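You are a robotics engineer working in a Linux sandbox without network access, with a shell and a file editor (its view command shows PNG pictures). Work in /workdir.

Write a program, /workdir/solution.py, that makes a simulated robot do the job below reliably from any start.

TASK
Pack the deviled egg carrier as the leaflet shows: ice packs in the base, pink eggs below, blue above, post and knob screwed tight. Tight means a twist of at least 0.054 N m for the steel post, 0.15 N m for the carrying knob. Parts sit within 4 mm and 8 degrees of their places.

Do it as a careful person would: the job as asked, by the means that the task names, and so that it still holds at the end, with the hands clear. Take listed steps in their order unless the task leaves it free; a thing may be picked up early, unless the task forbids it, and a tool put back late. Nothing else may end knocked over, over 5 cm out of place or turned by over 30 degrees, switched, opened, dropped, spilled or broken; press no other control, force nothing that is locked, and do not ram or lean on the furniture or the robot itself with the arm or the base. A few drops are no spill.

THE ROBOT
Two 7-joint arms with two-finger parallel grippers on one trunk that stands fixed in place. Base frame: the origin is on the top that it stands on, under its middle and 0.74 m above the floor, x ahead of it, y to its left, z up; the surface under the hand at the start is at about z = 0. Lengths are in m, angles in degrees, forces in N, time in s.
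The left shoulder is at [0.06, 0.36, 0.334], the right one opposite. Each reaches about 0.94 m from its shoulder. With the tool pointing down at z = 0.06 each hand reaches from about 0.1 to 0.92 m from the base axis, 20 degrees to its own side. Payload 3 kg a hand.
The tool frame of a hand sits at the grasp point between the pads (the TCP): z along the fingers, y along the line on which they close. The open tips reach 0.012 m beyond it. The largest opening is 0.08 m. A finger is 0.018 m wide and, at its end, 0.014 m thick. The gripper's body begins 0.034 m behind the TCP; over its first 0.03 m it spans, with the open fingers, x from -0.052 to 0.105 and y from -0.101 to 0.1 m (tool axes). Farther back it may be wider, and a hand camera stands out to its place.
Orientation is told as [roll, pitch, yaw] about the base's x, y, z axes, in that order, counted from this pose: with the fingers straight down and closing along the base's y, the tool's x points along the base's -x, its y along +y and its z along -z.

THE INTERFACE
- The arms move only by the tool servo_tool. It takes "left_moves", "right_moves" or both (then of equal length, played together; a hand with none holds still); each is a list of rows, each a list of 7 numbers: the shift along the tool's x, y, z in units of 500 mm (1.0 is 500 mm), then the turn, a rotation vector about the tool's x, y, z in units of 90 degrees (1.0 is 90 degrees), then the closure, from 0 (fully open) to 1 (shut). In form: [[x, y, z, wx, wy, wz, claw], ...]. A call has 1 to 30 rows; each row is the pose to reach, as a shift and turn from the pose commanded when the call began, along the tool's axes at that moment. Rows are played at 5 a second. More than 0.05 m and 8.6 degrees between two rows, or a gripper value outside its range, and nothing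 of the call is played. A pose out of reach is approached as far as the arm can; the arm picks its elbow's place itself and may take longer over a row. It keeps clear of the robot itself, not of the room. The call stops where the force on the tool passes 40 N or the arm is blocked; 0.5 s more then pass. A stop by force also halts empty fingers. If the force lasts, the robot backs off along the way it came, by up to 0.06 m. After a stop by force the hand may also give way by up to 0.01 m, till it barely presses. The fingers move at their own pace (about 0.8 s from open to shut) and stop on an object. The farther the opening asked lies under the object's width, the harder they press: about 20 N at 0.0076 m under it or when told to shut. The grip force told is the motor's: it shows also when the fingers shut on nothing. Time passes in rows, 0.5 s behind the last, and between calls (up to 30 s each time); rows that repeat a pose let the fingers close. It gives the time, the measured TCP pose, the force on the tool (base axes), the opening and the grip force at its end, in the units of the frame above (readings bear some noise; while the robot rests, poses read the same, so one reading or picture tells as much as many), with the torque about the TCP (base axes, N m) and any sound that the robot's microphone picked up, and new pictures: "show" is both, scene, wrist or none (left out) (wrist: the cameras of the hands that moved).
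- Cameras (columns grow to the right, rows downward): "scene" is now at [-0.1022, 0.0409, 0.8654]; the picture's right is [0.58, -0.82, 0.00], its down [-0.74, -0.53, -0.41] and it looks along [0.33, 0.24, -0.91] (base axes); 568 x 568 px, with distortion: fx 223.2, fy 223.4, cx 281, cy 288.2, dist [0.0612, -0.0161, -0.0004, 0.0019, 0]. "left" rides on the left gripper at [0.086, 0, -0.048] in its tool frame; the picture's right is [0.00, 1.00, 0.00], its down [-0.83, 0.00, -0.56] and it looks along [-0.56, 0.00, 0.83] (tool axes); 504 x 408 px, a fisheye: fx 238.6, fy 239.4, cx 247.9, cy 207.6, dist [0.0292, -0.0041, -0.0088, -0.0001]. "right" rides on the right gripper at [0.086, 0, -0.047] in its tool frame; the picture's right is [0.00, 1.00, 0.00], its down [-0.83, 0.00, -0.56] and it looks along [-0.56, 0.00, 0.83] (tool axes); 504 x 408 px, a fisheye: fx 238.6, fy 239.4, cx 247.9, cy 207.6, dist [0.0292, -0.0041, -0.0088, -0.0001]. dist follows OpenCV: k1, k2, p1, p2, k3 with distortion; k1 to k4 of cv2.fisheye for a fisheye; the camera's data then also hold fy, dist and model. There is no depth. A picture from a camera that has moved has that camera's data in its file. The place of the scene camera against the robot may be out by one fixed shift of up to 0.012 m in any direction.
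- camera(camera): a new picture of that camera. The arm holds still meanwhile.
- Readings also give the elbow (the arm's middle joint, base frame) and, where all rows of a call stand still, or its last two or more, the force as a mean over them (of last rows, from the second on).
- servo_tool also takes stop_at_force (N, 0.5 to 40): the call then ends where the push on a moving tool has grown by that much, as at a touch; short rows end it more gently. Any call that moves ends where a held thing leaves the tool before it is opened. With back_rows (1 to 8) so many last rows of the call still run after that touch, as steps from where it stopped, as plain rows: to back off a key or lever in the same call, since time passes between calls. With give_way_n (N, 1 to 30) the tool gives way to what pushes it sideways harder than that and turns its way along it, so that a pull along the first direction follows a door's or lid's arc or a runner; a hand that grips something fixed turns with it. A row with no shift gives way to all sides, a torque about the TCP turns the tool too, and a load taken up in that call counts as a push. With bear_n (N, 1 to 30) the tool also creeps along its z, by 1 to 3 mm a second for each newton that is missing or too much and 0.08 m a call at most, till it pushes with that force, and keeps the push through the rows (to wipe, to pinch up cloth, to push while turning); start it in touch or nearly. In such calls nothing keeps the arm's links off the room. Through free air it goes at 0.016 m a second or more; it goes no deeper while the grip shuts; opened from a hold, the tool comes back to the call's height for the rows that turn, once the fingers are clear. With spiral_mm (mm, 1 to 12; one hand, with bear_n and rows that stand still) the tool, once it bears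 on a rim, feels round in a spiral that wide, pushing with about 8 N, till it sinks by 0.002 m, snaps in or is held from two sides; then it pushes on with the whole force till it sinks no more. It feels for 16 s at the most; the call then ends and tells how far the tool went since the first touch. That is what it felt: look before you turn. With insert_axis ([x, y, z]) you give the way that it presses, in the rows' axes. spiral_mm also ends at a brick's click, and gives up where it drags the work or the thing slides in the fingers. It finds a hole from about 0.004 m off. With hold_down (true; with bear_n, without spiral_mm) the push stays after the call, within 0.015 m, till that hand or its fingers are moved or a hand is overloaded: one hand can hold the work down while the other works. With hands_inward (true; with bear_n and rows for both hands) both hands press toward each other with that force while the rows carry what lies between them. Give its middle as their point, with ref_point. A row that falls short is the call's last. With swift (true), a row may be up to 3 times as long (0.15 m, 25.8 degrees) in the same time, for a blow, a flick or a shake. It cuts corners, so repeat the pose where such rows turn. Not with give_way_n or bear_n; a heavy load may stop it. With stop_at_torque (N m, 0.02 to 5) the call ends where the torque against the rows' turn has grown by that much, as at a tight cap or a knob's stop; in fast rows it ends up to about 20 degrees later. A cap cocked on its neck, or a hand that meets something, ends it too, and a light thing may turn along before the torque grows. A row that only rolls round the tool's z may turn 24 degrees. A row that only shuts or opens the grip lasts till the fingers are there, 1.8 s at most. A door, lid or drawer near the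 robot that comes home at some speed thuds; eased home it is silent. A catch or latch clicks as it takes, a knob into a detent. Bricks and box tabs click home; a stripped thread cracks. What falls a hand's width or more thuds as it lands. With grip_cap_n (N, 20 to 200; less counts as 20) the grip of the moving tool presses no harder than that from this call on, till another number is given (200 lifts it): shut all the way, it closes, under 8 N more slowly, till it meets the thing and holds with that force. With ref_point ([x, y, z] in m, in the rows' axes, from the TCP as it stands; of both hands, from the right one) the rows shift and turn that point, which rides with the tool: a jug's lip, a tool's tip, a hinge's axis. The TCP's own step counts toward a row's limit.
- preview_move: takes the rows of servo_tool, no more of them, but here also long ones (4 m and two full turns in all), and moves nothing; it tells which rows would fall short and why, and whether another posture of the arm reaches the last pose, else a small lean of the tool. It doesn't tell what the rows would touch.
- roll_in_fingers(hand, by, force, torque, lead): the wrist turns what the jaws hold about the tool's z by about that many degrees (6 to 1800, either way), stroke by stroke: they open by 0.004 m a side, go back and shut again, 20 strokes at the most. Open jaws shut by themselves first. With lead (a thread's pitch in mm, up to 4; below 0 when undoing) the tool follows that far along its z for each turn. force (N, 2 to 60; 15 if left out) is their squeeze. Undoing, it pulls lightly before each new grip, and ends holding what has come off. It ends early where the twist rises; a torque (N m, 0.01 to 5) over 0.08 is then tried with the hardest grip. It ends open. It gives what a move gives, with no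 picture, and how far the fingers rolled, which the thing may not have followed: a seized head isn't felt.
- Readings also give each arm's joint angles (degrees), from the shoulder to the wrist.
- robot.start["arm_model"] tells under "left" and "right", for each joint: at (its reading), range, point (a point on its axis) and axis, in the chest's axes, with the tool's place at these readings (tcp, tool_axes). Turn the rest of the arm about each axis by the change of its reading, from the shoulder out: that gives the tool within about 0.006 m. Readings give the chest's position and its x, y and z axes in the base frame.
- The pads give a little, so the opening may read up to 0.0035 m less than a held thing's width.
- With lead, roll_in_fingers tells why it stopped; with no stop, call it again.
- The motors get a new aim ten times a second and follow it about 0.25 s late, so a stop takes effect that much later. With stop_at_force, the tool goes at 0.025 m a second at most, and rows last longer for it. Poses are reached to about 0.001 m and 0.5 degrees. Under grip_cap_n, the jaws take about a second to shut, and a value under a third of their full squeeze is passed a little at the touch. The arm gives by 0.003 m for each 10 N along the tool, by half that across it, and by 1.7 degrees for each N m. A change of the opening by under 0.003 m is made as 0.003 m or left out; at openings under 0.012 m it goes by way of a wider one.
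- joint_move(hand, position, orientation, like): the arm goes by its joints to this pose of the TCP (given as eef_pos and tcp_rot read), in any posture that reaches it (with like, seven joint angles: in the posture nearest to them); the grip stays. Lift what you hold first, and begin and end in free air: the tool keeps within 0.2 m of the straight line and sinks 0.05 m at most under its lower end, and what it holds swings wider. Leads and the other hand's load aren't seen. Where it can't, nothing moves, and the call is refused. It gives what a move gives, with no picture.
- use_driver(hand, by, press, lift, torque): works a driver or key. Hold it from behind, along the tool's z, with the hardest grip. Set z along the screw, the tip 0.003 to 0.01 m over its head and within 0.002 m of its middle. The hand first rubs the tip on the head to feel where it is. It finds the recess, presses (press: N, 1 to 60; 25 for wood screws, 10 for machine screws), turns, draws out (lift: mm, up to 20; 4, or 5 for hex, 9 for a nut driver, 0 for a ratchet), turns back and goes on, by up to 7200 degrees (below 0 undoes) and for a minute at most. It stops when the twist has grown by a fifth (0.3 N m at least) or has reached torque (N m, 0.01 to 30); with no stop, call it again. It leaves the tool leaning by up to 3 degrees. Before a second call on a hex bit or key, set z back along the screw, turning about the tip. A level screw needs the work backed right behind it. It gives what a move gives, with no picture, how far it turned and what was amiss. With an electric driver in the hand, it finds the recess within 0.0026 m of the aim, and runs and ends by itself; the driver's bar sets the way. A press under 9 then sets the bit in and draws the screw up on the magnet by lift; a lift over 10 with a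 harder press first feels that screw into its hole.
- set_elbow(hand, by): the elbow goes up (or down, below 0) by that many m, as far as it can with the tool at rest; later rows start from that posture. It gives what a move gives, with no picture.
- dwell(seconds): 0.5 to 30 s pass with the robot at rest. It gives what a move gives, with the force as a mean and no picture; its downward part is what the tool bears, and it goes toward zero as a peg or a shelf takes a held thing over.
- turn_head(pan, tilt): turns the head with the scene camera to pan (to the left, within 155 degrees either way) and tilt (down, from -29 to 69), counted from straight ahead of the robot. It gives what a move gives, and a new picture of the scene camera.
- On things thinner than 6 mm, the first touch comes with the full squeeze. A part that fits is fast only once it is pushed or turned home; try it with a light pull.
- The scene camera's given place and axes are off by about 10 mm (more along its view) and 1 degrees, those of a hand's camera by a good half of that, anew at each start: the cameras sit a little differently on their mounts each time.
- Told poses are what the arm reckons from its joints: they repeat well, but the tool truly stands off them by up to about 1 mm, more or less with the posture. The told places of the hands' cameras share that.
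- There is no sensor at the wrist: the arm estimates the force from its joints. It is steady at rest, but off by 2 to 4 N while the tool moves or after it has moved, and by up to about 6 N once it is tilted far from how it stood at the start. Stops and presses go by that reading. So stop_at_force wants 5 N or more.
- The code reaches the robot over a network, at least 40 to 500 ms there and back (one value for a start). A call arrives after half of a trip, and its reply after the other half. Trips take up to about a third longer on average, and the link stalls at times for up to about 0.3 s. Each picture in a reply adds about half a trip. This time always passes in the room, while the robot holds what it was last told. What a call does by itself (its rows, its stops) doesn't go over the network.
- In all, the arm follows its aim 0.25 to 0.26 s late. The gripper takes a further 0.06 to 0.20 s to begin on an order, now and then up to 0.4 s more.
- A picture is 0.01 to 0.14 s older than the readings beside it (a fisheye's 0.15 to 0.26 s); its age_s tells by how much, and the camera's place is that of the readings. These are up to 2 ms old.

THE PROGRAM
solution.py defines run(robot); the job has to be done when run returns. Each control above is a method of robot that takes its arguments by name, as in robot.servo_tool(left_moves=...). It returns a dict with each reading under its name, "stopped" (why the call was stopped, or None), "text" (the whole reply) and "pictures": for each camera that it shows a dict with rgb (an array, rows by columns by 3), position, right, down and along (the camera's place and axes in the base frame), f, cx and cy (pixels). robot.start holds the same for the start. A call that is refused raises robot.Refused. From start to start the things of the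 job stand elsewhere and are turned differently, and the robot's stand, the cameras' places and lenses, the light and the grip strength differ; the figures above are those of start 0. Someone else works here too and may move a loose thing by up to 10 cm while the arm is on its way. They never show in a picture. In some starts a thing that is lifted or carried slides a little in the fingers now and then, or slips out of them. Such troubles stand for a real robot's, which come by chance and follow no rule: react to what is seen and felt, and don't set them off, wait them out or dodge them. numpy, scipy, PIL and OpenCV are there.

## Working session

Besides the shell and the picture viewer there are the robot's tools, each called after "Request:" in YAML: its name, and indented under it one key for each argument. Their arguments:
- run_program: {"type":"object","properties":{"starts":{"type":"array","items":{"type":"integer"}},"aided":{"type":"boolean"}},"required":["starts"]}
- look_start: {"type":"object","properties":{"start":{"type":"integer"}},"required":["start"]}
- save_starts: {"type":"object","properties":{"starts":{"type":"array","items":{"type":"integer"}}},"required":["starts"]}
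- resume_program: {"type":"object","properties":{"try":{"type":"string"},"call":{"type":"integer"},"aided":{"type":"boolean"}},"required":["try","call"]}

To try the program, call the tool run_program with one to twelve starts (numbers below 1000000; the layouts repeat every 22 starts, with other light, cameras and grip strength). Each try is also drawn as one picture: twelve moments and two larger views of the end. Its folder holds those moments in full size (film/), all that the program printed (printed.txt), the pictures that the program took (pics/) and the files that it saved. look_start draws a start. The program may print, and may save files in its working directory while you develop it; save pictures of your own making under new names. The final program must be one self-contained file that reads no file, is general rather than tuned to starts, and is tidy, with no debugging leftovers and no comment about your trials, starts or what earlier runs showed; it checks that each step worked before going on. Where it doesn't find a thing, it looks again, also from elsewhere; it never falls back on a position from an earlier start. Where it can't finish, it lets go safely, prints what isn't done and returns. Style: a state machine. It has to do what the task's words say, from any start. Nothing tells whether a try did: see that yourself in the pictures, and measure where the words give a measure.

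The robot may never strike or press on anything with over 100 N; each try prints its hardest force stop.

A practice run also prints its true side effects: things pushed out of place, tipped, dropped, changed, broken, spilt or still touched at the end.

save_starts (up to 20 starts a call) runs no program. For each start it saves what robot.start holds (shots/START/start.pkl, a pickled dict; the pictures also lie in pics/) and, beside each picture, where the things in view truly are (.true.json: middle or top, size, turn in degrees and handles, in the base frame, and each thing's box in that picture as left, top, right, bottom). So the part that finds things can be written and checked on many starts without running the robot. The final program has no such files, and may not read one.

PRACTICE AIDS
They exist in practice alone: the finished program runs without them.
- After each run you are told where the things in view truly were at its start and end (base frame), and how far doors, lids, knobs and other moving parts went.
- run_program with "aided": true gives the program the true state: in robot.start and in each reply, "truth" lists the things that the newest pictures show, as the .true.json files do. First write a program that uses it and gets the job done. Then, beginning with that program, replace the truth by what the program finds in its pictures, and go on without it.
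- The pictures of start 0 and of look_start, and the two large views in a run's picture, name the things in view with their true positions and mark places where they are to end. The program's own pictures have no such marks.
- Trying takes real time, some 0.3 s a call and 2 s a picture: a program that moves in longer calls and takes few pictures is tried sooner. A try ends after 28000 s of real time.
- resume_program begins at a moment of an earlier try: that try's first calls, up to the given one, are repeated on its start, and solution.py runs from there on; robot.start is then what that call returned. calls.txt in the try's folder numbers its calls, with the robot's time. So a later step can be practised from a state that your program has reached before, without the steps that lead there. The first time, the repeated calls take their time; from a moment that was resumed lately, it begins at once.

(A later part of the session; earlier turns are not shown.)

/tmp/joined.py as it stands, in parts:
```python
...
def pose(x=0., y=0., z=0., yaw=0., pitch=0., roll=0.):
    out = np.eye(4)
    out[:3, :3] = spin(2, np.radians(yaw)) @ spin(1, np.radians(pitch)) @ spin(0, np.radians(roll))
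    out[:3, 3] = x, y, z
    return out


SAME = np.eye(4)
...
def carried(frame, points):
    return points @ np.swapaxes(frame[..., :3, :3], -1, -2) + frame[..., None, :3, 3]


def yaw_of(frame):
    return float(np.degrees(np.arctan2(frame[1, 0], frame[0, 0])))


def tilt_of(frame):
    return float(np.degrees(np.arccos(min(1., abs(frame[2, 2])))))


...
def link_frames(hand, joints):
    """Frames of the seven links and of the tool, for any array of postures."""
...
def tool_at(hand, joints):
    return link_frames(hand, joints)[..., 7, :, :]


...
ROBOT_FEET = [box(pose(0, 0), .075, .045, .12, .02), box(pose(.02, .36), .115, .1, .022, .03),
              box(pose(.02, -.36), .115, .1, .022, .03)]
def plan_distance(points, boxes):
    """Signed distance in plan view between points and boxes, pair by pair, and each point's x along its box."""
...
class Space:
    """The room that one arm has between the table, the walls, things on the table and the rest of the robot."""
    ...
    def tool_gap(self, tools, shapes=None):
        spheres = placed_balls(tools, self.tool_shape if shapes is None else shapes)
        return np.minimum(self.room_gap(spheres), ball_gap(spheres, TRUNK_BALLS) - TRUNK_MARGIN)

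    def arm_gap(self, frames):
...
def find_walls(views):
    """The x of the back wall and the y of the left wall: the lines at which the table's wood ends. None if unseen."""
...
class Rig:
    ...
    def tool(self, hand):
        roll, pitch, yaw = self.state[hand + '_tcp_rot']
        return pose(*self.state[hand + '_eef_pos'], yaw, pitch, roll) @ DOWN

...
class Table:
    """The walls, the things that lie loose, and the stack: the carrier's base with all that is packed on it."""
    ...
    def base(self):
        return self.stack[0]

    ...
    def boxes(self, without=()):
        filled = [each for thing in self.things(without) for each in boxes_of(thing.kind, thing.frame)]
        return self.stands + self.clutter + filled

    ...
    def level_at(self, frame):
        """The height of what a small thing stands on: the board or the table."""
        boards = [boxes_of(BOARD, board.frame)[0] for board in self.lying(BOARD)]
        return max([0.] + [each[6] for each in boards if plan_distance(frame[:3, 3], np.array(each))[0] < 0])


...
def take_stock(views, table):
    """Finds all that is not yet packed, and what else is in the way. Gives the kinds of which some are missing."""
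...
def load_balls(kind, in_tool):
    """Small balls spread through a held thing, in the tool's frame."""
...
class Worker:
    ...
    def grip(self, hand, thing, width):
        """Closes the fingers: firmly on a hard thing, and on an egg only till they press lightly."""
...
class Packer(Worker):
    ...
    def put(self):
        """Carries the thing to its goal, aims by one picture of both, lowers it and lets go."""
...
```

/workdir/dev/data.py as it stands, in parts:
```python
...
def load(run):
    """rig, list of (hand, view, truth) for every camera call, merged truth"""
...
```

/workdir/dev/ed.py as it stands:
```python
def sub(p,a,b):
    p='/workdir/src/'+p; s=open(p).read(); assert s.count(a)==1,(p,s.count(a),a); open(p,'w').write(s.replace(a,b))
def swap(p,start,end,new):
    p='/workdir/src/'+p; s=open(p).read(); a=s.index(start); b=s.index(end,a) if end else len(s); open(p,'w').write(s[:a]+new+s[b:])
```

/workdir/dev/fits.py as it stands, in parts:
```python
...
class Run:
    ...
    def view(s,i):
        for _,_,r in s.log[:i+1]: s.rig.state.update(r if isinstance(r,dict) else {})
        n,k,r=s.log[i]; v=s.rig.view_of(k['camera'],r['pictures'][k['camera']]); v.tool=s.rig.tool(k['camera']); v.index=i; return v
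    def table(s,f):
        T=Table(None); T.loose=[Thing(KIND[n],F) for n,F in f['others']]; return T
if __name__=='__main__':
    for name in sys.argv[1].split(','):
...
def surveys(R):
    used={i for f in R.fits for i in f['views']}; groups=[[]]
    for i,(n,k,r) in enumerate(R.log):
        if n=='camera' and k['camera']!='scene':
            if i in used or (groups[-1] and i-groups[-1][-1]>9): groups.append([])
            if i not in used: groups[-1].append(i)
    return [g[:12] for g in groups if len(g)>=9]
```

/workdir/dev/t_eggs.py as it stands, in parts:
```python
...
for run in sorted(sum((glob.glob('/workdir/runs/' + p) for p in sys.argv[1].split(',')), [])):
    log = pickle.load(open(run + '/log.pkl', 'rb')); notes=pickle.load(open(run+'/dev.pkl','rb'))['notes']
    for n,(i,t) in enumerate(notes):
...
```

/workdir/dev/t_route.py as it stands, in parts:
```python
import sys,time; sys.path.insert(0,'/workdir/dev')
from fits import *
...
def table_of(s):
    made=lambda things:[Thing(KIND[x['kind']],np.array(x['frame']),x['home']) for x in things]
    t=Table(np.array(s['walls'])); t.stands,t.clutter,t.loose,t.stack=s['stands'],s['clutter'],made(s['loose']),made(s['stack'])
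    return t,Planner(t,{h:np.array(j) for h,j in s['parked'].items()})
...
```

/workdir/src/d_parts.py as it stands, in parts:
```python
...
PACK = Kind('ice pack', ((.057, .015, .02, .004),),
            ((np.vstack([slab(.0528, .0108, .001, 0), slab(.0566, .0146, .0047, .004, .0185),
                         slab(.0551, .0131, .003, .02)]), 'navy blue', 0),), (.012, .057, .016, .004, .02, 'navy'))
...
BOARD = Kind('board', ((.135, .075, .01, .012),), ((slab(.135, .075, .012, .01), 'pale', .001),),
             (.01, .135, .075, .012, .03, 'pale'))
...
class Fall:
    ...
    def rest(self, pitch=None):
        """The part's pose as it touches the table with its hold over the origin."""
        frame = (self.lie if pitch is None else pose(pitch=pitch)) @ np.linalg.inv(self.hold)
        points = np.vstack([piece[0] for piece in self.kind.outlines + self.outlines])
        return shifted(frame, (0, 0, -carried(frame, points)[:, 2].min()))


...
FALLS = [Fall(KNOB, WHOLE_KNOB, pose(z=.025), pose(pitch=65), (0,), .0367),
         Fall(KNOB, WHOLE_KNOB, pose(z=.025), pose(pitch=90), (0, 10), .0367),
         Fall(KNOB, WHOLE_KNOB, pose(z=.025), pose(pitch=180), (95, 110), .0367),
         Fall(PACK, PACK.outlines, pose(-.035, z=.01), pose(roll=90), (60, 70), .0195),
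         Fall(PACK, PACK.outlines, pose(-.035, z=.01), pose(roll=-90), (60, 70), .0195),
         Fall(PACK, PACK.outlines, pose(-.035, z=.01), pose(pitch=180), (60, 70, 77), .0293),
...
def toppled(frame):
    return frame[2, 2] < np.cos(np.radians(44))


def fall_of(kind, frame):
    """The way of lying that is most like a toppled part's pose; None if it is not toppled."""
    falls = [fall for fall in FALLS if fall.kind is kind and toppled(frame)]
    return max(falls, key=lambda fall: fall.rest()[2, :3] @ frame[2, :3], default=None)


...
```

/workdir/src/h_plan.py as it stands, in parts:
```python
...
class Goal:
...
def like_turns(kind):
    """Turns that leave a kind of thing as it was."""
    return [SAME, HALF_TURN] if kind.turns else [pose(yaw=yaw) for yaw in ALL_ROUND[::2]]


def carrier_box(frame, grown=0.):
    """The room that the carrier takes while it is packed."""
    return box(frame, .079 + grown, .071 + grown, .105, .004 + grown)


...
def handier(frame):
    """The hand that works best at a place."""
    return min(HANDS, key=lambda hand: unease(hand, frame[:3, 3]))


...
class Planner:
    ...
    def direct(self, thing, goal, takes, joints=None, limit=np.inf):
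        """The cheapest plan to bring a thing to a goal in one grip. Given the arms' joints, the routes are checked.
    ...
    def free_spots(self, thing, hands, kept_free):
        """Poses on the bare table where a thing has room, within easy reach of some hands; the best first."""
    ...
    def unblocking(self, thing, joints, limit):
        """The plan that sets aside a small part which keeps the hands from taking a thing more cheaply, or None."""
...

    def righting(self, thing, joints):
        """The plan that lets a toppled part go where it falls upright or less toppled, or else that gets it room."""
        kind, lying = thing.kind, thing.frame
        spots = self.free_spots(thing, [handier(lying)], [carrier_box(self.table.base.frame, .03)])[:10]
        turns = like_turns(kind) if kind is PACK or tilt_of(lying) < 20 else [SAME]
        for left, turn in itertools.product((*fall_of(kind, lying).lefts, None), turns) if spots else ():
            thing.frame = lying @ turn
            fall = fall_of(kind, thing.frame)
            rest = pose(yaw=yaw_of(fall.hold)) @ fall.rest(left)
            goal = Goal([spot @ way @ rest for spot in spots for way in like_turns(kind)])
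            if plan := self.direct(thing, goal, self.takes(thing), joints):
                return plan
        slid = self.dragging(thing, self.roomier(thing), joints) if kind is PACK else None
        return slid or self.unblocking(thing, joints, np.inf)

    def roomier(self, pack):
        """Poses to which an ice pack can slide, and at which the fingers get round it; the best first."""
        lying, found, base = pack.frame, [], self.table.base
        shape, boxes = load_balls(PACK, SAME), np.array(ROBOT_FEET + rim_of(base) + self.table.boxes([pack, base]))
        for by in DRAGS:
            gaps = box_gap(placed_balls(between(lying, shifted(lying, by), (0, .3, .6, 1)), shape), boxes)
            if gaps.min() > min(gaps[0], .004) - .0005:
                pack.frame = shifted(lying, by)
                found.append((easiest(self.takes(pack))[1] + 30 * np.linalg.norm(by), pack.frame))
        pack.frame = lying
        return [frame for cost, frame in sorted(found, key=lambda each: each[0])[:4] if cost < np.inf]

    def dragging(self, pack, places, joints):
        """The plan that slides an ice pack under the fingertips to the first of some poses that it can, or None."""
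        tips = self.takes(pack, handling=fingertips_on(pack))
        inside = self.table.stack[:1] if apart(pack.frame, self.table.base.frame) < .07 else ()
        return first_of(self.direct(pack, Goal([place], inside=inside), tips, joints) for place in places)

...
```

```bash
cd /workdir && cat > /tmp/e5.py <<'EOF'
import sys; sys.path.insert(0,'/workdir/dev')
from ed import *
sub('d_parts.py','''        frame = (self.lie if pitch is None else pose(pitch=pitch)) @ np.linalg.inv(self.hold)
''','''        turn = self.lie if pitch is None else pose(pitch=pitch)
        frame = pose(yaw=yaw_of(self.hold)) @ turn @ np.linalg.inv(self.hold)
''')
swap('h_plan.py','    def righting(self, thing, joints):','    def roomier(','''    def turning_up(self, thing, places, joints=None):
        """The plan that lets a toppled part go at one of some places so that it falls upright or less toppled."""
        kind, lying = thing.kind, thing.frame
        turns = like_turns(kind) if kind is PACK or tilt_of(lying) < 20 else [SAME]
        for left, turn in itertools.product(fall_of(kind, lying).lefts, turns[::len(turns) // 6 or 1]):
            thing.frame = lying @ turn
            goal = Goal(np.array(places) @ fall_of(kind, thing.frame).rest(left))
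            if plan := self.direct(thing, goal, self.takes(thing), joints):
                return plan
        return None

    def righting(self, thing, joints):
        """The next move that gets a toppled part up: at once, by way of a better place, or once it has room. Or None."""
        spots = self.free_spots(thing, [handier(thing.frame)], [carrier_box(self.table.base.frame, .03)])[:12]
        places = [spot @ turn for spot in spots for turn in like_turns(thing.kind)[::1 if thing.kind.turns else 3]]
        if plan := places and self.turning_up(thing, places, joints):
            return plan
        lying, takes, found = thing.frame, self.takes(thing), []
        for place in places if takes else ():
            frame = place @ fall_of(thing.kind, lying).rest()
            if len(found) < 3 and (first := self.direct(thing, Goal([frame]), takes, joints)):
                thing.frame = frame
                if second := self.turning_up(thing, places[:8]):
                    found.append((first.cost + second.cost, first))
                thing.frame = lying
        if found:
            return min(found, key=lambda each: each[0])[1]
        slid = self.dragging(thing, self.roomier(thing), joints) if thing.kind is PACK else None
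        return slid or self.unblocking(thing, joints, np.inf)

''')
EOF
python3 /tmp/e5.py; ./build.sh
cat > dev/t_right3.py <<'EOF'
import sys,time; sys.path.insert(0,'/workdir/dev')
from t_route import *
dice=np.random.default_rng(int(sys.argv[1]))
for d in sorted(glob.glob('/workdir/runs/053*'))[int(sys.argv[1])::2]:
    marks=pickle.load(open(d+'/dev.pkl','rb'))['marks']
    for n,which in ((2,3),(1,5),(5,6),(11,7),(15,0),(15,1),(15,2)):
        S=[s for _,s in marks if len(s['stack'])==n]
        if not S: continue
        t,P=table_of(S[0]); fall=FALLS[which]; kind=fall.kind
        if not t.lying(kind): continue
        x=t.lying(kind)[0]; src=x.frame[:3,3].copy(); others=np.array(ROBOT_FEET+t.boxes([x]+t.lying(BOARD)))
        for _ in range(200):
            p=src+dice.uniform(.1,.9)*(t.base.frame[:3,3]-src)+dice.normal(0,.03,3); G=pose(*p[:2],0,dice.uniform(0,360)); G[2,3]=t.level_at(G); F=G@fall.rest()
            pts=carried(F,np.vstack([o[0] for o in fall.outlines]))
            if plan_distance(pts[:,None],others)[0].min()>.003: break
        x.frame=F; line=f'{d[-3:]} {kind.name:8s} {which} at {F[:2,3].round(2)}'
        for k in range(4):
            t0=time.process_time(); p=P.righting(x,P.parked); dt=time.process_time()-t0
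            if p is None: line+=f' NONE({len(P.takes(x))}) {dt:.0f}s'; break
            aim=p.put.tool@np.linalg.inv(p.grip.tool); left=np.degrees(np.arccos(aim[2,2].clip(-1,1))); was=np.degrees(np.arccos(p.thing.frame[2,2].clip(-1,1)))
            line+=f' | {"drag" if not p.grip.width else "aside" if p.thing is not x else "as is" if abs(left-was)<3 else "UP"} {left:.0f} c{p.cost:.1f} {dt:.0f}s'; p.thing.frame=aim
            if p.thing is x and abs(left-was)>3: break
        print(line,flush=True)
EOF
timeout 400 python3 dev/t_right3.py 0 > /tmp/r0 2>&1 & timeout 400 python3 dev/t_right3.py 1 > /tmp/r1 2>&1; wait; sort -k2,4 /tmp/r0 /tmp/r1; python3 dev/calls.py 057_start14 88 100 | cut -c1-200
```

```text
2581 solution.py
660 blue egg 7 at [0.29 0.47] | as is 141 c5.3 8s | UP 66 c3.0 2s
683 blue egg 7 at [0.29 0.29] | UP 56 c5.7 0s
706 blue egg 7 at [0.32 0.56] | aside 0 c4.1 2s | UP 56 c5.1 0s
731 blue egg 7 at [0.35 0.3 ] NONE(49) 28s
756 blue egg 7 at [0.26 0.08] NONE(0) 0s
783 blue egg 7 at [0.35 0.28] | UP 56 c8.8 0s
809 blue egg 7 at [0.33 0.21] NONE(0) 0s
832 blue egg 7 at [0.26 0.23] NONE(0) 0s
660 ice pack 3 at [0.37 0.36] NONE(0) 3s
683 ice pack 3 at [0.33 0.16] | UP 60 c2.0 1s
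706 ice pack 3 at [0.41 0.49] | UP 60 c2.5 1s
731 ice pack 3 at [0.41 0.15] | UP 60 c3.1 1s
756 ice pack 3 at [0.44 0.07] | UP 60 c2.3 1s
783 ice pack 3 at [0.38 0.13] | UP 60 c3.4 1s
809 ice pack 3 at [0.37 0.15] | UP 70 c4.5 2s
832 ice pack 3 at [0.41 0.18] | UP 60 c1.9 1s
660 ice pack 5 at [0.46 0.44] | as is 180 c3.8 5s | UP 70 c5.8 1s
683 ice pack 5 at [0.38 0.13] | UP 77 c5.8 2s
706 ice pack 5 at [0.37 0.5 ] NONE(0) 1s
731 ice pack 5 at [0.32 0.17] | drag 180 c0.2 1s | as is 180 c3.2 12s | UP 70 c6.1 2s
756 ice pack 5 at [0.42 0.14] | drag 180 c2.1 2s | as is 180 c2.2 8s | UP 77 c6.4 2s
783 ice pack 5 at [0.41 0.08] | UP 70 c6.3 1s
809 ice pack 5 at [0.39 0.13] | as is 180 c3.6 11s | as is 180 c3.9 11s | UP 70 c8.5 1s
832 ice pack 5 at [0.42 0.2 ] | drag 180 c0.2 2s | UP 77 c4.9 2s
660 knob     0 at [0.35 0.29] | UP 0 c1.9 1s
683 knob     0 at [ 0.27 -0.02] | as is 65 c1.6 4s | UP 0 c1.4 1s
706 knob     0 at [0.17 0.22] | UP 0 c2.4 1s
731 knob     0 at [0.19 0.07] | as is 65 c1.3 11s | UP 0 c2.9 1s
756 knob     0 at [0.22 0.04] | as is 65 c1.3 2s | UP 0 c1.8 1s
783 knob     0 at [0.34 0.  ] NONE(0) 0s
809 knob     0 at [0.15 0.  ] NONE(0) 0s
832 knob     0 at [0.33 0.03] NONE(0) 0s
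660 knob     1 at [0.42 0.11] | as is 90 c0.4 6s | UP 10 c1.9 2s
683 knob     1 at [ 0.17 -0.1 ] | UP 10 c11.1 2s
706 knob     1 at [0.23 0.29] | as is 90 c2.6 16s | UP 10 c4.1 3s
731 knob     1 at [0.21 0.09] | as is 90 c6.1 19s | UP 0 c5.0 1s
756 knob     1 at [0.22 0.08] | as is 90 c3.3 7s | UP 10 c5.2 2s
783 knob     1 at [ 0.46 -0.13] | UP 10 c4.1 1s
809 knob     1 at [ 0.14 -0.03] NONE(0) 0s
832 knob     1 at [0.34 0.01] NONE(0) 0s
660 knob     2 at [0.37 0.34] | UP 110 c3.9 1s
683 knob     2 at [ 0.21 -0.07] | UP 110 c4.6 2s
706 knob     2 at [0.14 0.21] | UP 110 c4.1 1s
731 knob     2 at [0.26 0.03] | UP 110 c3.8 1s
756 knob     2 at [ 0.2  -0.01] | UP 110 c4.2 2s
783 knob     2 at [ 0.44 -0.04] | UP 110 c4.2 1s
809 knob     2 at [ 0.2  -0.04] | UP 110 c4.3 1s
832 knob     2 at [ 0.32 -0.04] | UP 110 c4.3 2s
660 pink egg 6 at [0.4  0.56] NONE(0) 0s
683 pink egg 6 at [0.19 0.13] | as is 141 c0.9 20s | UP 56 c6.1 1s
706 pink egg 6 at [0.27 0.5 ] | as is 141 c3.0 5s | UP 66 c2.9 1s
731 pink egg 6 at [0.35 0.42] NONE(0) 0s
756 pink egg 6 at [0.36 0.39] | UP 56 c5.4 1s
783 pink egg 6 at [0.29 0.34] | aside 0 c5.0 2s | as is 141 c3.9 13s | UP 56 c7.0 1s
809 pink egg 6 at [0.26 0.21] NONE(0) 0s
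832 pink egg 6 at [0.29 0.3 ] | UP 56 c4.8 1s
88 162 joint l  p [468.5, 418.9, 50.6] [0.1, 5.1, -102.4] F [1.1, -1.1, -0.3] w40.8 g0.0  
89 164 servo l 5r [0, 0, 35] w41 stop7.0 p [469.0, 422.6, 19.2] [0.3, 5.2, -102.5] F [-0.5, 0.2, 1.6] w40.8 g0.0 stopped in row 5 (left hand): the force on the tool changed by as much 
90 166 servo l 3r [-1, 0, 3] w41 stop7.0 p [468.7, 421.8, 16.6] [0.3, 5.0, -102.0] F [-1.6, 0.2, 3.5] w40.8 g0.1  
91 167 servo l 1r [0, 0, 0] w0  p [468.7, 421.9, 16.5] [0.3, 5.1, -102.0] F [-1.1, 0.7, 2.7] w29.6 g31.6  
92 168 servo l 5r [4, 0, -40] w0  p [469.1, 422.0, 55.7] [-0.3, 4.7, -102.1] F [2.0, -0.2, -0.9] w29.6 g31.9  
93 174 joint l  p [498.9, 536.3, 156.3] [-10.6, 22.3, -151.3] F [1.0, -0.7, 0.9] w29.6 g31.7  
94 176 joint l  p [532.1, 555.9, 152.3] [-16.9, 19.4, -117.5] F [1.5, -1.0, 0.8] w29.6 g31.7 stopped (left hand): the force on the tool passed its limit at 40 N (t 
95 177 servo l 1r [0, 0, 0] w40  p [532.0, 556.3, 152.3] [-16.9, 19.4, -117.5] F [1.6, -0.7, 1.3] w39.6 g0.2  
96 179 servo l 3r [0, 0, -40] w40 stop14.0 p [536.7, 539.4, 187.5] [-16.9, 19.4, -117.5] F [2.4, -1.5, -0.6] w39.6 g0.1  
97 183 joint l  p [127.7, 670.5, 333.4] [-0.1, 31.8, 135.3] F [1.3, -0.9, 0.7] w39.6 g0.2  
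98 184 joint l  p [126.8, 721.2, 314.0] [0.0, 31.8, 135.2] F [-0.5, 0.3, 0.1] w39.6 g0.1  
99 cam
100 186 joint l  p [332.4, 668.6, 271.6] [0.1, 14.9, 37.6] F [1.0, 1.2, -0.2] w39.6 g0.0  
```

```bash
cd /workdir && python3 - <<'EOF'
import sys; sys.path.insert(0,'/workdir/dev')
from fits import *
R=Run('057_start14')
for i in (92,93,94):
    n,k,r=R.log[i]; print(n,{a:np.round(b,3).tolist() if not isinstance(b,str) else b for a,b in k.items() if 'moves' not in a}, r['left_joint angles'], r['right_joint angles'], r['stopped'])
print(R.log[94][2]['text'][:900])
g=surveys(R)[0]; V=[R.view(i) for i in g]; tb=Table(find_walls(V)); take_stock(V,tb); print(tb.walls,np.round(tb.stands,3))
a=np.array(R.log[93][2]['left_joint angles']); b=np.array(R.log[94][1]['like']); c=np.array(R.log[94][2]['left_joint angles'])
S=Space('left',tb.walls,tb.boxes(),np.array(R.log[94][2]['right_joint angles']),.03)
F=link_frames('left',np.vstack([np.linspace(a,b,9),c])); print(S.tool_gap(F[:,7]).round(3),S.arm_gap(F).round(3)); print(F[:,7,:3,3].round(3))
print([ (t['name'],t['centre'],t.get('size')) for i in g for t in R.log[i][2]['truth'] if 'leaf' in t['name'] or 'stand' in t['name']][:3])
EOF
```

```text
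servo_tool {} [6.2, 15.1, -13.5, 153.2, -5.4, 10.9, -103.6] [-19.9, -25.8, -0.9, 105.1, -0.3, 100.7, -20.9] None
joint_move {'hand': 'left', 'position': [0.499, 0.535, 0.157], 'orientation': [-10.645, 22.023, -151.361], 'like': [-76.416, 5.11, 50.409, 148.276, -67.271, 16.554, -112.72]} [-72.2, 4.8, 46.0, 148.3, -67.7, 16.0, -112.2] [-19.9, -25.8, -0.9, 105.1, -0.3, 100.7, -20.9] None
joint_move {'hand': 'left', 'position': [0.568, 0.801, 0.093], 'orientation': [-48.109, 3.343, 86.28], 'like': [-98.353, 60.38, 55.867, 115.924, 2.923, 3.943, 16.0]} [-66.8, 18.5, 50.5, 131.9, -55.7, 50.6, -90.1] [-19.9, -25.8, -0.9, 105.1, -0.3, 100.7, -20.9] stopped (left hand): the force on the tool passed its limit at 40 N (the readings are from after the stop); the commanded pose is now the measured one
time: 176.0
left_eef_pos: [0.5321, 0.5559, 0.1523]
left_tcp_rot: [-16.9, 19.4, -117.5]
left_ft_force: [1.5, -1.0, 0.8]
left_moment: [0.03, 0.43, -0.11]
left_gripper_width: 0.0296
left_grip_force: 31.7
left_joint angles: [-66.8, 18.5, 50.5, 131.9, -55.7, 50.6, -90.1]
left_elbow: [0.1779, 0.4729, 0.617]
right_eef_pos: [0.4205, -0.4996, 0.6]
right_tcp_rot: [0.1, -0.1, 0.1]
right_ft_force: [0.5, 0.7, -3.5]
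right_moment: [-0.14, -0.06, -0.03]
right_gripper_width: 0.08
right_grip_force: 0.0
right_joint angles: [-19.9, -25.8, -0.9, 105.1, -0.3, 100.7, -20.9]
right_elbow: [0.0, -0.3401, 0.654]
chest position: [-0.0002, -0.0, 0.3341]
chest axes: [[1.0, 0.0, 0.0], [0.0, 1.0, 0.0], [0.0, 0.0, 1.0]]
head pan, tilt: [32.2, 62.7]
stops so far: 1, the hardest at 40 N
stopped (left hand): the force on the tool passed its limit at 40 N (the readings are from after the stop); the commanded pose is now the
[0.72  0.915] [[ 0.619 -0.411  0.     0.101  0.218  0.     0.141  1.4  ]
 [ 0.626  0.39   0.     0.093  0.218  0.     0.131  1.4  ]]
[0.04  0.04  0.04  0.037 0.04  0.04  0.04  0.04  0.027 0.014] [0.04  0.04  0.04  0.04  0.04  0.04  0.04  0.04  0.012 0.04 ]
[[0.498 0.536 0.156]
 [0.522 0.55  0.151]
 [0.544 0.57  0.148]
 [0.563 0.596 0.145]
 [0.578 0.629 0.141]
 [0.587 0.668 0.135]
 [0.588 0.71  0.126]
 [0.582 0.756 0.112]
 [0.568 0.801 0.093]
 [0.532 0.556 0.152]]
[]
```

View /workdir/runs/057_start14/film.png

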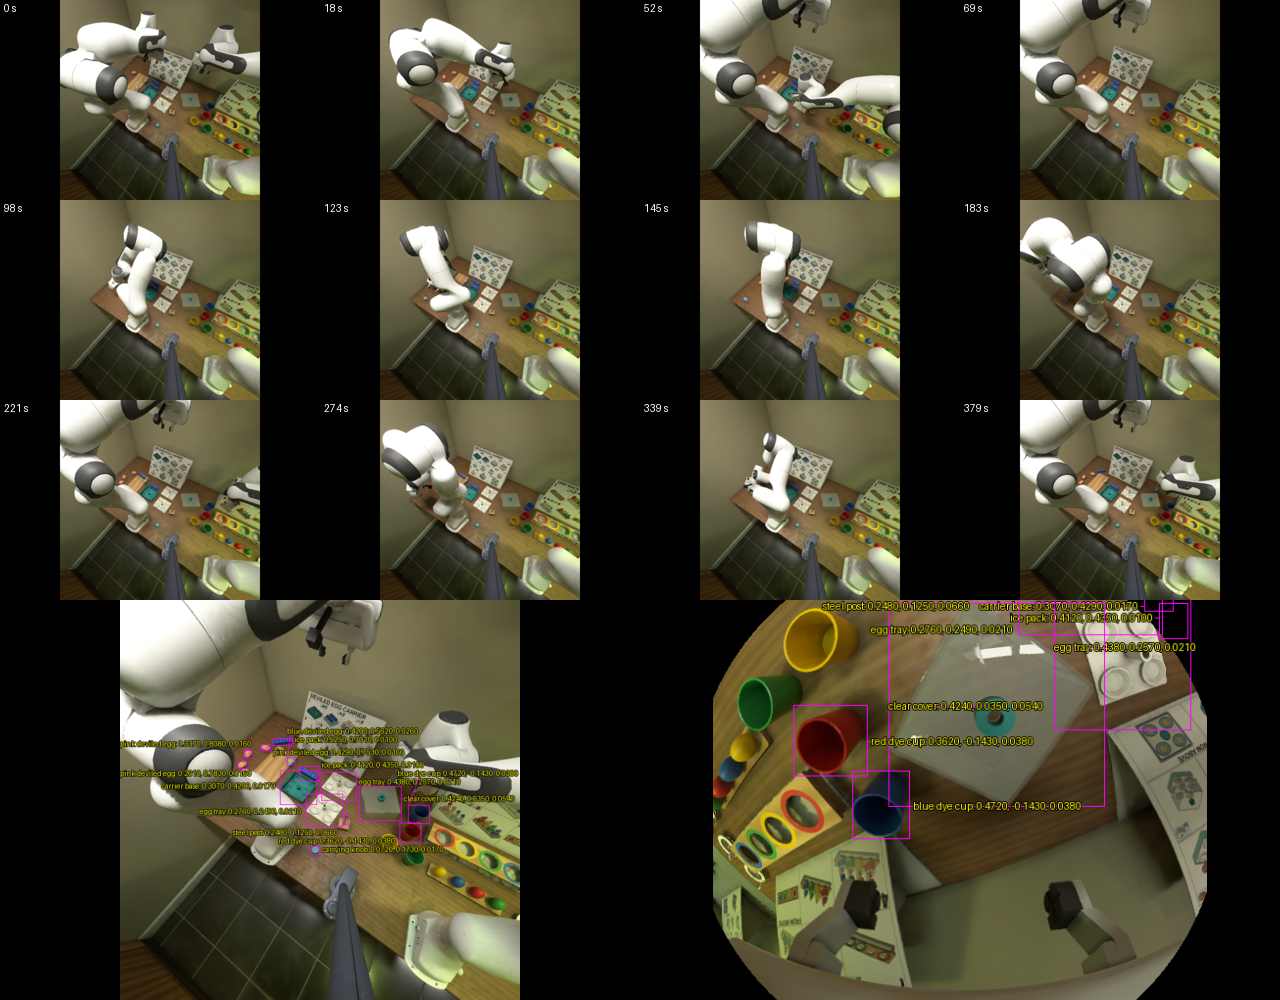

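```bash
cd /workdir && python3 - <<'EOF'
import sys; sys.path.insert(0,'/workdir/dev')
from fits import *
R=Run('057_start14')
g=surveys(R)[0]; V=[R.view(i) for i in g]; tb=Table(find_walls(V)); take_stock(V,tb)
a=np.array(R.log[93][2]['left_joint angles']); b=np.array(R.log[94][1]['like']); c=np.array(R.log[94][2]['left_joint angles'])
T=tool_at('left',np.array(R.log[91][2]['left_joint angles'])); inT=np.linalg.inv(T)@pose(.476,.458,0,-102); print(inT.round(3))
S=Space('left',tb.walls,np.array(tb.stands),np.array(R.log[94][2]['right_joint angles']),.03,load=load_balls(PACK,inT))
a2=np.array(R.log[93][1]['like'])
for s in (a,a2):
    F=link_frames('left',np.vstack([np.linspace(s,b,12),c])); print(S.tool_gap(F[:,7]).round(3))
print(np.linspace(a,b,12).round(0)); print(c)
print(carried(F[-1,7]@inT,np.array([[-.057,0,0],[.057,0,0]])).round(3))
print(sorted({(t['name'],*t['centre']) for n,k,r in R.log if isinstance(r,dict) for t in r.get('truth') or [] if 'leaf' in t['name']}))
print([ (i,r['left_eef_pos']) for i,(n,k,r) in enumerate(R.log) if isinstance(r,str)])
EOF
grep -n refused runs/057_start14/notes.txt
```

```text
[[-0.996 -0.003  0.089  0.035]
 [-0.002  1.     0.005 -0.   ]
 [-0.089  0.005 -0.996  0.02 ]
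 [ 0.     0.     0.     1.   ]]
[0.04  0.04  0.04  0.04  0.038 0.027 0.028 0.04  0.04  0.04  0.04  0.04  0.014]
[0.04  0.04  0.04  0.04  0.04  0.03  0.032 0.04  0.04  0.04  0.04  0.04  0.014]
[[ -72.    5.   46.  148.  -68.   16. -112.]
 [ -75.   10.   47.  145.  -61.   15. -101.]
 [ -77.   15.   48.  142.  -55.   14.  -89.]
 [ -79.   20.   49.  139.  -48.   13.  -77.]
 [ -82.   25.   50.  137.  -42.   12.  -66.]
 [ -84.   30.   50.  134.  -36.   11.  -54.]
 [ -86.   35.   51.  131.  -29.    9.  -42.]
 [ -89.   40.   52.  128.  -23.    8.  -31.]
 [ -91.   45.   53.  125.  -16.    7.  -19.]
 [ -94.   50.   54.  122.  -10.    6.   -7.]
 [ -96.   55.   55.  119.   -3.    5.    4.]
 [ -98.   60.   56.  116.    3.    4.   16.]]
[-66.8  18.5  50.5 131.9 -55.7  50.6 -90.1]
[[0.569 0.644 0.161]
 [0.521 0.544 0.132]]
[('leaflet', 0.631, 0.391, 0.133)]
[]
```

```bash
cd /workdir && cat > dev/t_detour.py <<'EOF'
import sys; sys.path.insert(0,'/workdir/dev')
from fits import *
cache='/workdir/dev/swings.pkl'
if not os.path.exists(cache):
    rows=[]
    for d in sorted(glob.glob('/workdir/runs/05[2-7]*')):
        if not os.path.exists(d+'/log.pkl'): continue
        log=pickle.load(open(d+'/log.pkl','rb')); st=dict(log[0][2]); last=None
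        for i,(n,k,r) in enumerate(log[1:],1):
            if n=='joint_move':
                h=k['hand']; a=np.array(st[h+'_joint angles']); b=np.array(k['like'])
                rows.append(dict(run=d[-12:],i=i,hand=h,a=a,b=b,c=None if isinstance(r,str) else np.array(r[h+'_joint angles']),dt=None if isinstance(r,str) else r['time']-st['time'],prev=log[i-1][0],prevref=isinstance(log[i-1][2],str),text=r if isinstance(r,str) else r['text'].splitlines()[-1]))
            if isinstance(r,dict): st.update(r)
    pickle.dump(rows,open(cache,'wb'))
rows=pickle.load(open(cache,'rb'))
if __name__=='__main__':
    import collections,re
    print(len(rows),collections.Counter(re.sub(r'[\d.]+','N',r['text'])[:150] for r in rows).most_common(12))
EOF
python3 dev/t_detour.py
```

```text
5443 [('head pan, tilt: [N, N]', 5127), ('head pan, tilt: [-N, N]', 209), ('stops so far: N, the hardest at N N', 77), ('it found no way there; nothing moved', 24), ('stopped (right hand): the held thing left the tool; the commanded pose is now the measured one', 3), ('stopped (left hand): the force on the tool passed its limit at N N (the readings are from after the stop); the commanded pose is now the measured one', 2), ('stopped (left hand): the held thing left the tool; the commanded pose is now the measured one', 1)]
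```

```bash
cd /workdir && cat > dev/t_detour2.py <<'EOF'
from t_detour import *
ok=[r for r in rows if r['c'] is not None and r['prev']=='joint_move' and not r['prevref'] and np.abs(r['c']-r['b']).max()<25]
def feats(r):
    T=tool_at(r['hand'],np.linspace(r['a'],r['c'],13)); return np.abs(r['a']-r['c']), np.linalg.norm(np.diff(T[:,:3,3],axis=0),axis=1).sum()
D=np.array([feats(r)[0] for r in ok]); L=np.array([feats(r)[1] for r in ok]); dt=np.array([r['dt'] for r in ok])
print(len(ok))
for lo,hi in ((0,10),(10,20),(20,40),(40,60),(60,90),(90,120),(120,160),(160,400)):
    m=(D.max(1)>=lo)&(D.max(1)<hi); print(lo,hi,m.sum(),np.percentile(dt[m],(5,50,90,99,100)).round(1),np.percentile(dt[m]-D[m].max(1)/60,(5,50,90,99,100)).round(1))
print('refusals')
def selfgap(r):
    F=link_frames(r['hand'],np.linspace(r['a'],r['b'],15)); S=Space(r['hand'],np.array([9,9.]),[]); 
    return S.arm_gap(F).min().round(3), np.linspace(r['a'],r['b'],15)[:,5].min().round(), np.linspace(r['a'],r['b'],15)[:,3].max().round()
for r in rows:
    if r['c'] is None or 'force on the tool' in r['text']: print(r['run'],r['i'],r['hand'],r['a'].round(),r['b'].round(),selfgap(r),'STOP' if r['c'] is not None else '')
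EOF
cd dev; python3 t_detour2.py
```

```text
1475
0 10 126 [0.9 1.1 1.3 2.7 3. ] [0.8 1.  1.2 2.7 2.9]
10 20 113 [1.1 1.3 2.  2.9 3.3] [0.9 1.  1.7 2.7 3.1]
20 40 405 [1.4 1.7 2.4 3.5 6.9] [1.  1.2 1.8 2.8 6.3]
40 60 504 [1.9 2.2 2.8 3.3 4.5] [1.1 1.4 2.  2.4 3.6]
60 90 216 [2.3 2.7 3.1 4.8 4.9] [1.2 1.5 1.9 3.6 3.9]
90 120 72 [3.  3.4 3.7 4.3 4.4] [1.4 1.6 2.  2.4 2.5]
120 160 26 [3.7 4.1 4.6 5.  5.1] [1.7 1.9 2.1 2.6 2.6]
160 400 13 [4.7 5.  5.4 5.8 5.9] [1.9 2.  2.2 2.3 2.3]
refusals
052_start499 296 right [68. 49.  3. 69. 23. 68. 70.] [  59.   39.    6.   94.   -5.   23. -180.] (np.float64(0.04), np.float64(23.0), np.float64(94.0)) 
052_start522 90 left [-85.  26.  28. 140.   5.  10. -65.] [ -83.    6.   37.  161. -129.  -23.   -7.] (np.float64(0.04), np.float64(-23.0), np.float64(161.0)) 
052_start522 92 left [-83.  16.  32. 150. -63.  -7. -35.] [ -83.    6.   37.  161. -129.  -23.   -7.] (np.float64(0.04), np.float64(-23.0), np.float64(161.0)) 
052_start522 430 left [-94.  23.  57. 152. 126. -24. -39.] [-54.  -5.  31. 160.  64.  11.  19.] (np.float64(0.04), np.float64(-24.0), np.float64(160.0)) 
052_start557 127 left [  60.   20.   -7.  149. -125.  -21.   32.] [  47.  -13.    1.  161.  -34.   39. -192.] (np.float64(0.04), np.float64(-21.0), np.float64(161.0)) 
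052_start557 128 left [  60.   20.   -7.  149. -125.  -21.   32.] [ 54.   3.  -3. 155. -80.   9. -80.] (np.float64(0.04), np.float64(-21.0), np.float64(155.0)) 
052_start557 129 left [  60.   20.   -7.  149. -125.  -21.   32.] [  57.   12.   -5.  152. -102.   -6.  -24.] (np.float64(0.04), np.float64(-21.0), np.float64(152.0)) 
052_start557 132 left [ 56.  11.  -4. 153. -99.  -6. -27.] [ 54.   3.  -3. 155. -80.   9. -80.] (np.float64(0.04), np.float64(-6.0), np.float64(155.0)) 
052_start586 273 left [ 64.  43. -83. 172.  68.  67. -28.] [ 12. -14. -23. 146.  -1.  77.  11.] (np.float64(0.031), np.float64(67.0), np.float64(172.0)) 
052_start613 95 left [-54.  16.  43. 154.  85.   1. -31.] [-94.  35.  81. 148. 141. -29. -86.] (np.float64(0.04), np.float64(-29.0), np.float64(154.0)) 
052_start641 538 left [  92.   16.  -41.  155. -141.  -17.   21.] [ 64.  -8. -49. 157. -90.  15.  -1.] (np.float64(0.033), np.float64(-17.0), np.float64(157.0)) 
053_start660 291 right [ 36.  35.  38. 124.   8.  26.  86.] [  62.   26.    3.  104.   -4.   26. -177.] (np.float64(0.04), np.float64(26.0), np.float64(124.0)) 
053_start683 402 left [105.  44. -97. 164.  40.  80. -72.] [ 77.   6. -52. 145.  11.  68. -58.] (np.float64(0.04), np.float64(68.0), np.float64(164.0)) 
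s/054_start6 108 left [ -30.    6.    2.  155.   -0.   19. -109.] [ -29.   14.    2.  154.   -2.   12. -108.] (np.float64(0.04), np.float64(12.0), np.float64(155.0)) STOP
s/055_start2 49 left [ 80. -20. -25. 155.  78.  25.  -3.] [132.  -2. -43. 164. 159. -19. -72.] (np.float64(0.003), np.float64(-19.0), np.float64(164.0)) 
s/055_start2 51 left [100. -11. -28. 160. 118.   4. -36.] [132.  -2. -43. 164. 159. -19. -72.] (np.float64(0.003), np.float64(-19.0), np.float64(164.0)) 
s/055_start2 53 left [115.  -7. -33. 164. 132.  -7. -45.] [132.  -2. -43. 164. 159. -19. -72.] (np.float64(0.003), np.float64(-19.0), np.float64(164.0)) 
s/056_start1 47 right [ 96.  -3. -24. 151. 105.  12. -32.] [140.   5. -37. 166. 140. -18. -35.] (np.float64(0.005), np.float64(-18.0), np.float64(166.0)) 
s/056_start1 49 right [102.   1. -15. 158. 126.  -3. -38.] [140.   5. -37. 166. 140. -18. -35.] (np.float64(0.005), np.float64(-18.0), np.float64(166.0)) 
s/056_start6 53 left [ 51.   1. -32. 168. 110.  -4. -68.] [  1.  14.  -4. 152.  54.  79.  12.] (np.float64(0.033), np.float64(-4.0), np.float64(168.0)) 
s/056_start6 54 left [ 51.   1. -32. 168. 110.  -4. -68.] [ 26.   7. -18. 160.  82.  38. -28.] (np.float64(0.033), np.float64(-4.0), np.float64(168.0)) 
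s/056_start6 86 left [ -27.   15.  -36.  157.  133.    5. -114.] [-90.  13. -14. 147.  55.  74.  -6.] (np.float64(0.04), np.float64(5.0), np.float64(157.0)) 
s/056_start6 164 left [ -80.    8.   23.  162. -137.  -19.   27.] [-94.  27.  74. 155.  27.  20.  14.] (np.float64(0.025), np.float64(-19.0), np.float64(162.0)) 
s/056_start6 165 left [ -80.    8.   23.  162. -137.  -19.   27.] [-87.  17.  48. 159. -55.   0.  20.] (np.float64(0.024), np.float64(-19.0), np.float64(162.0)) 
s/056_start6 311 left [127.  33. -74. 165.  56.  29.  88.] [102. -16. -69. 171.  54.  -1.  49.] (np.float64(0.03), np.float64(-1.0), np.float64(171.0)) 
/057_start14 94 left [ -72.    5.   46.  148.  -68.   16. -112.] [-98.  60.  56. 116.   3.   4.  16.] (np.float64(0.04), np.float64(4.0), np.float64(148.0)) STOP
```

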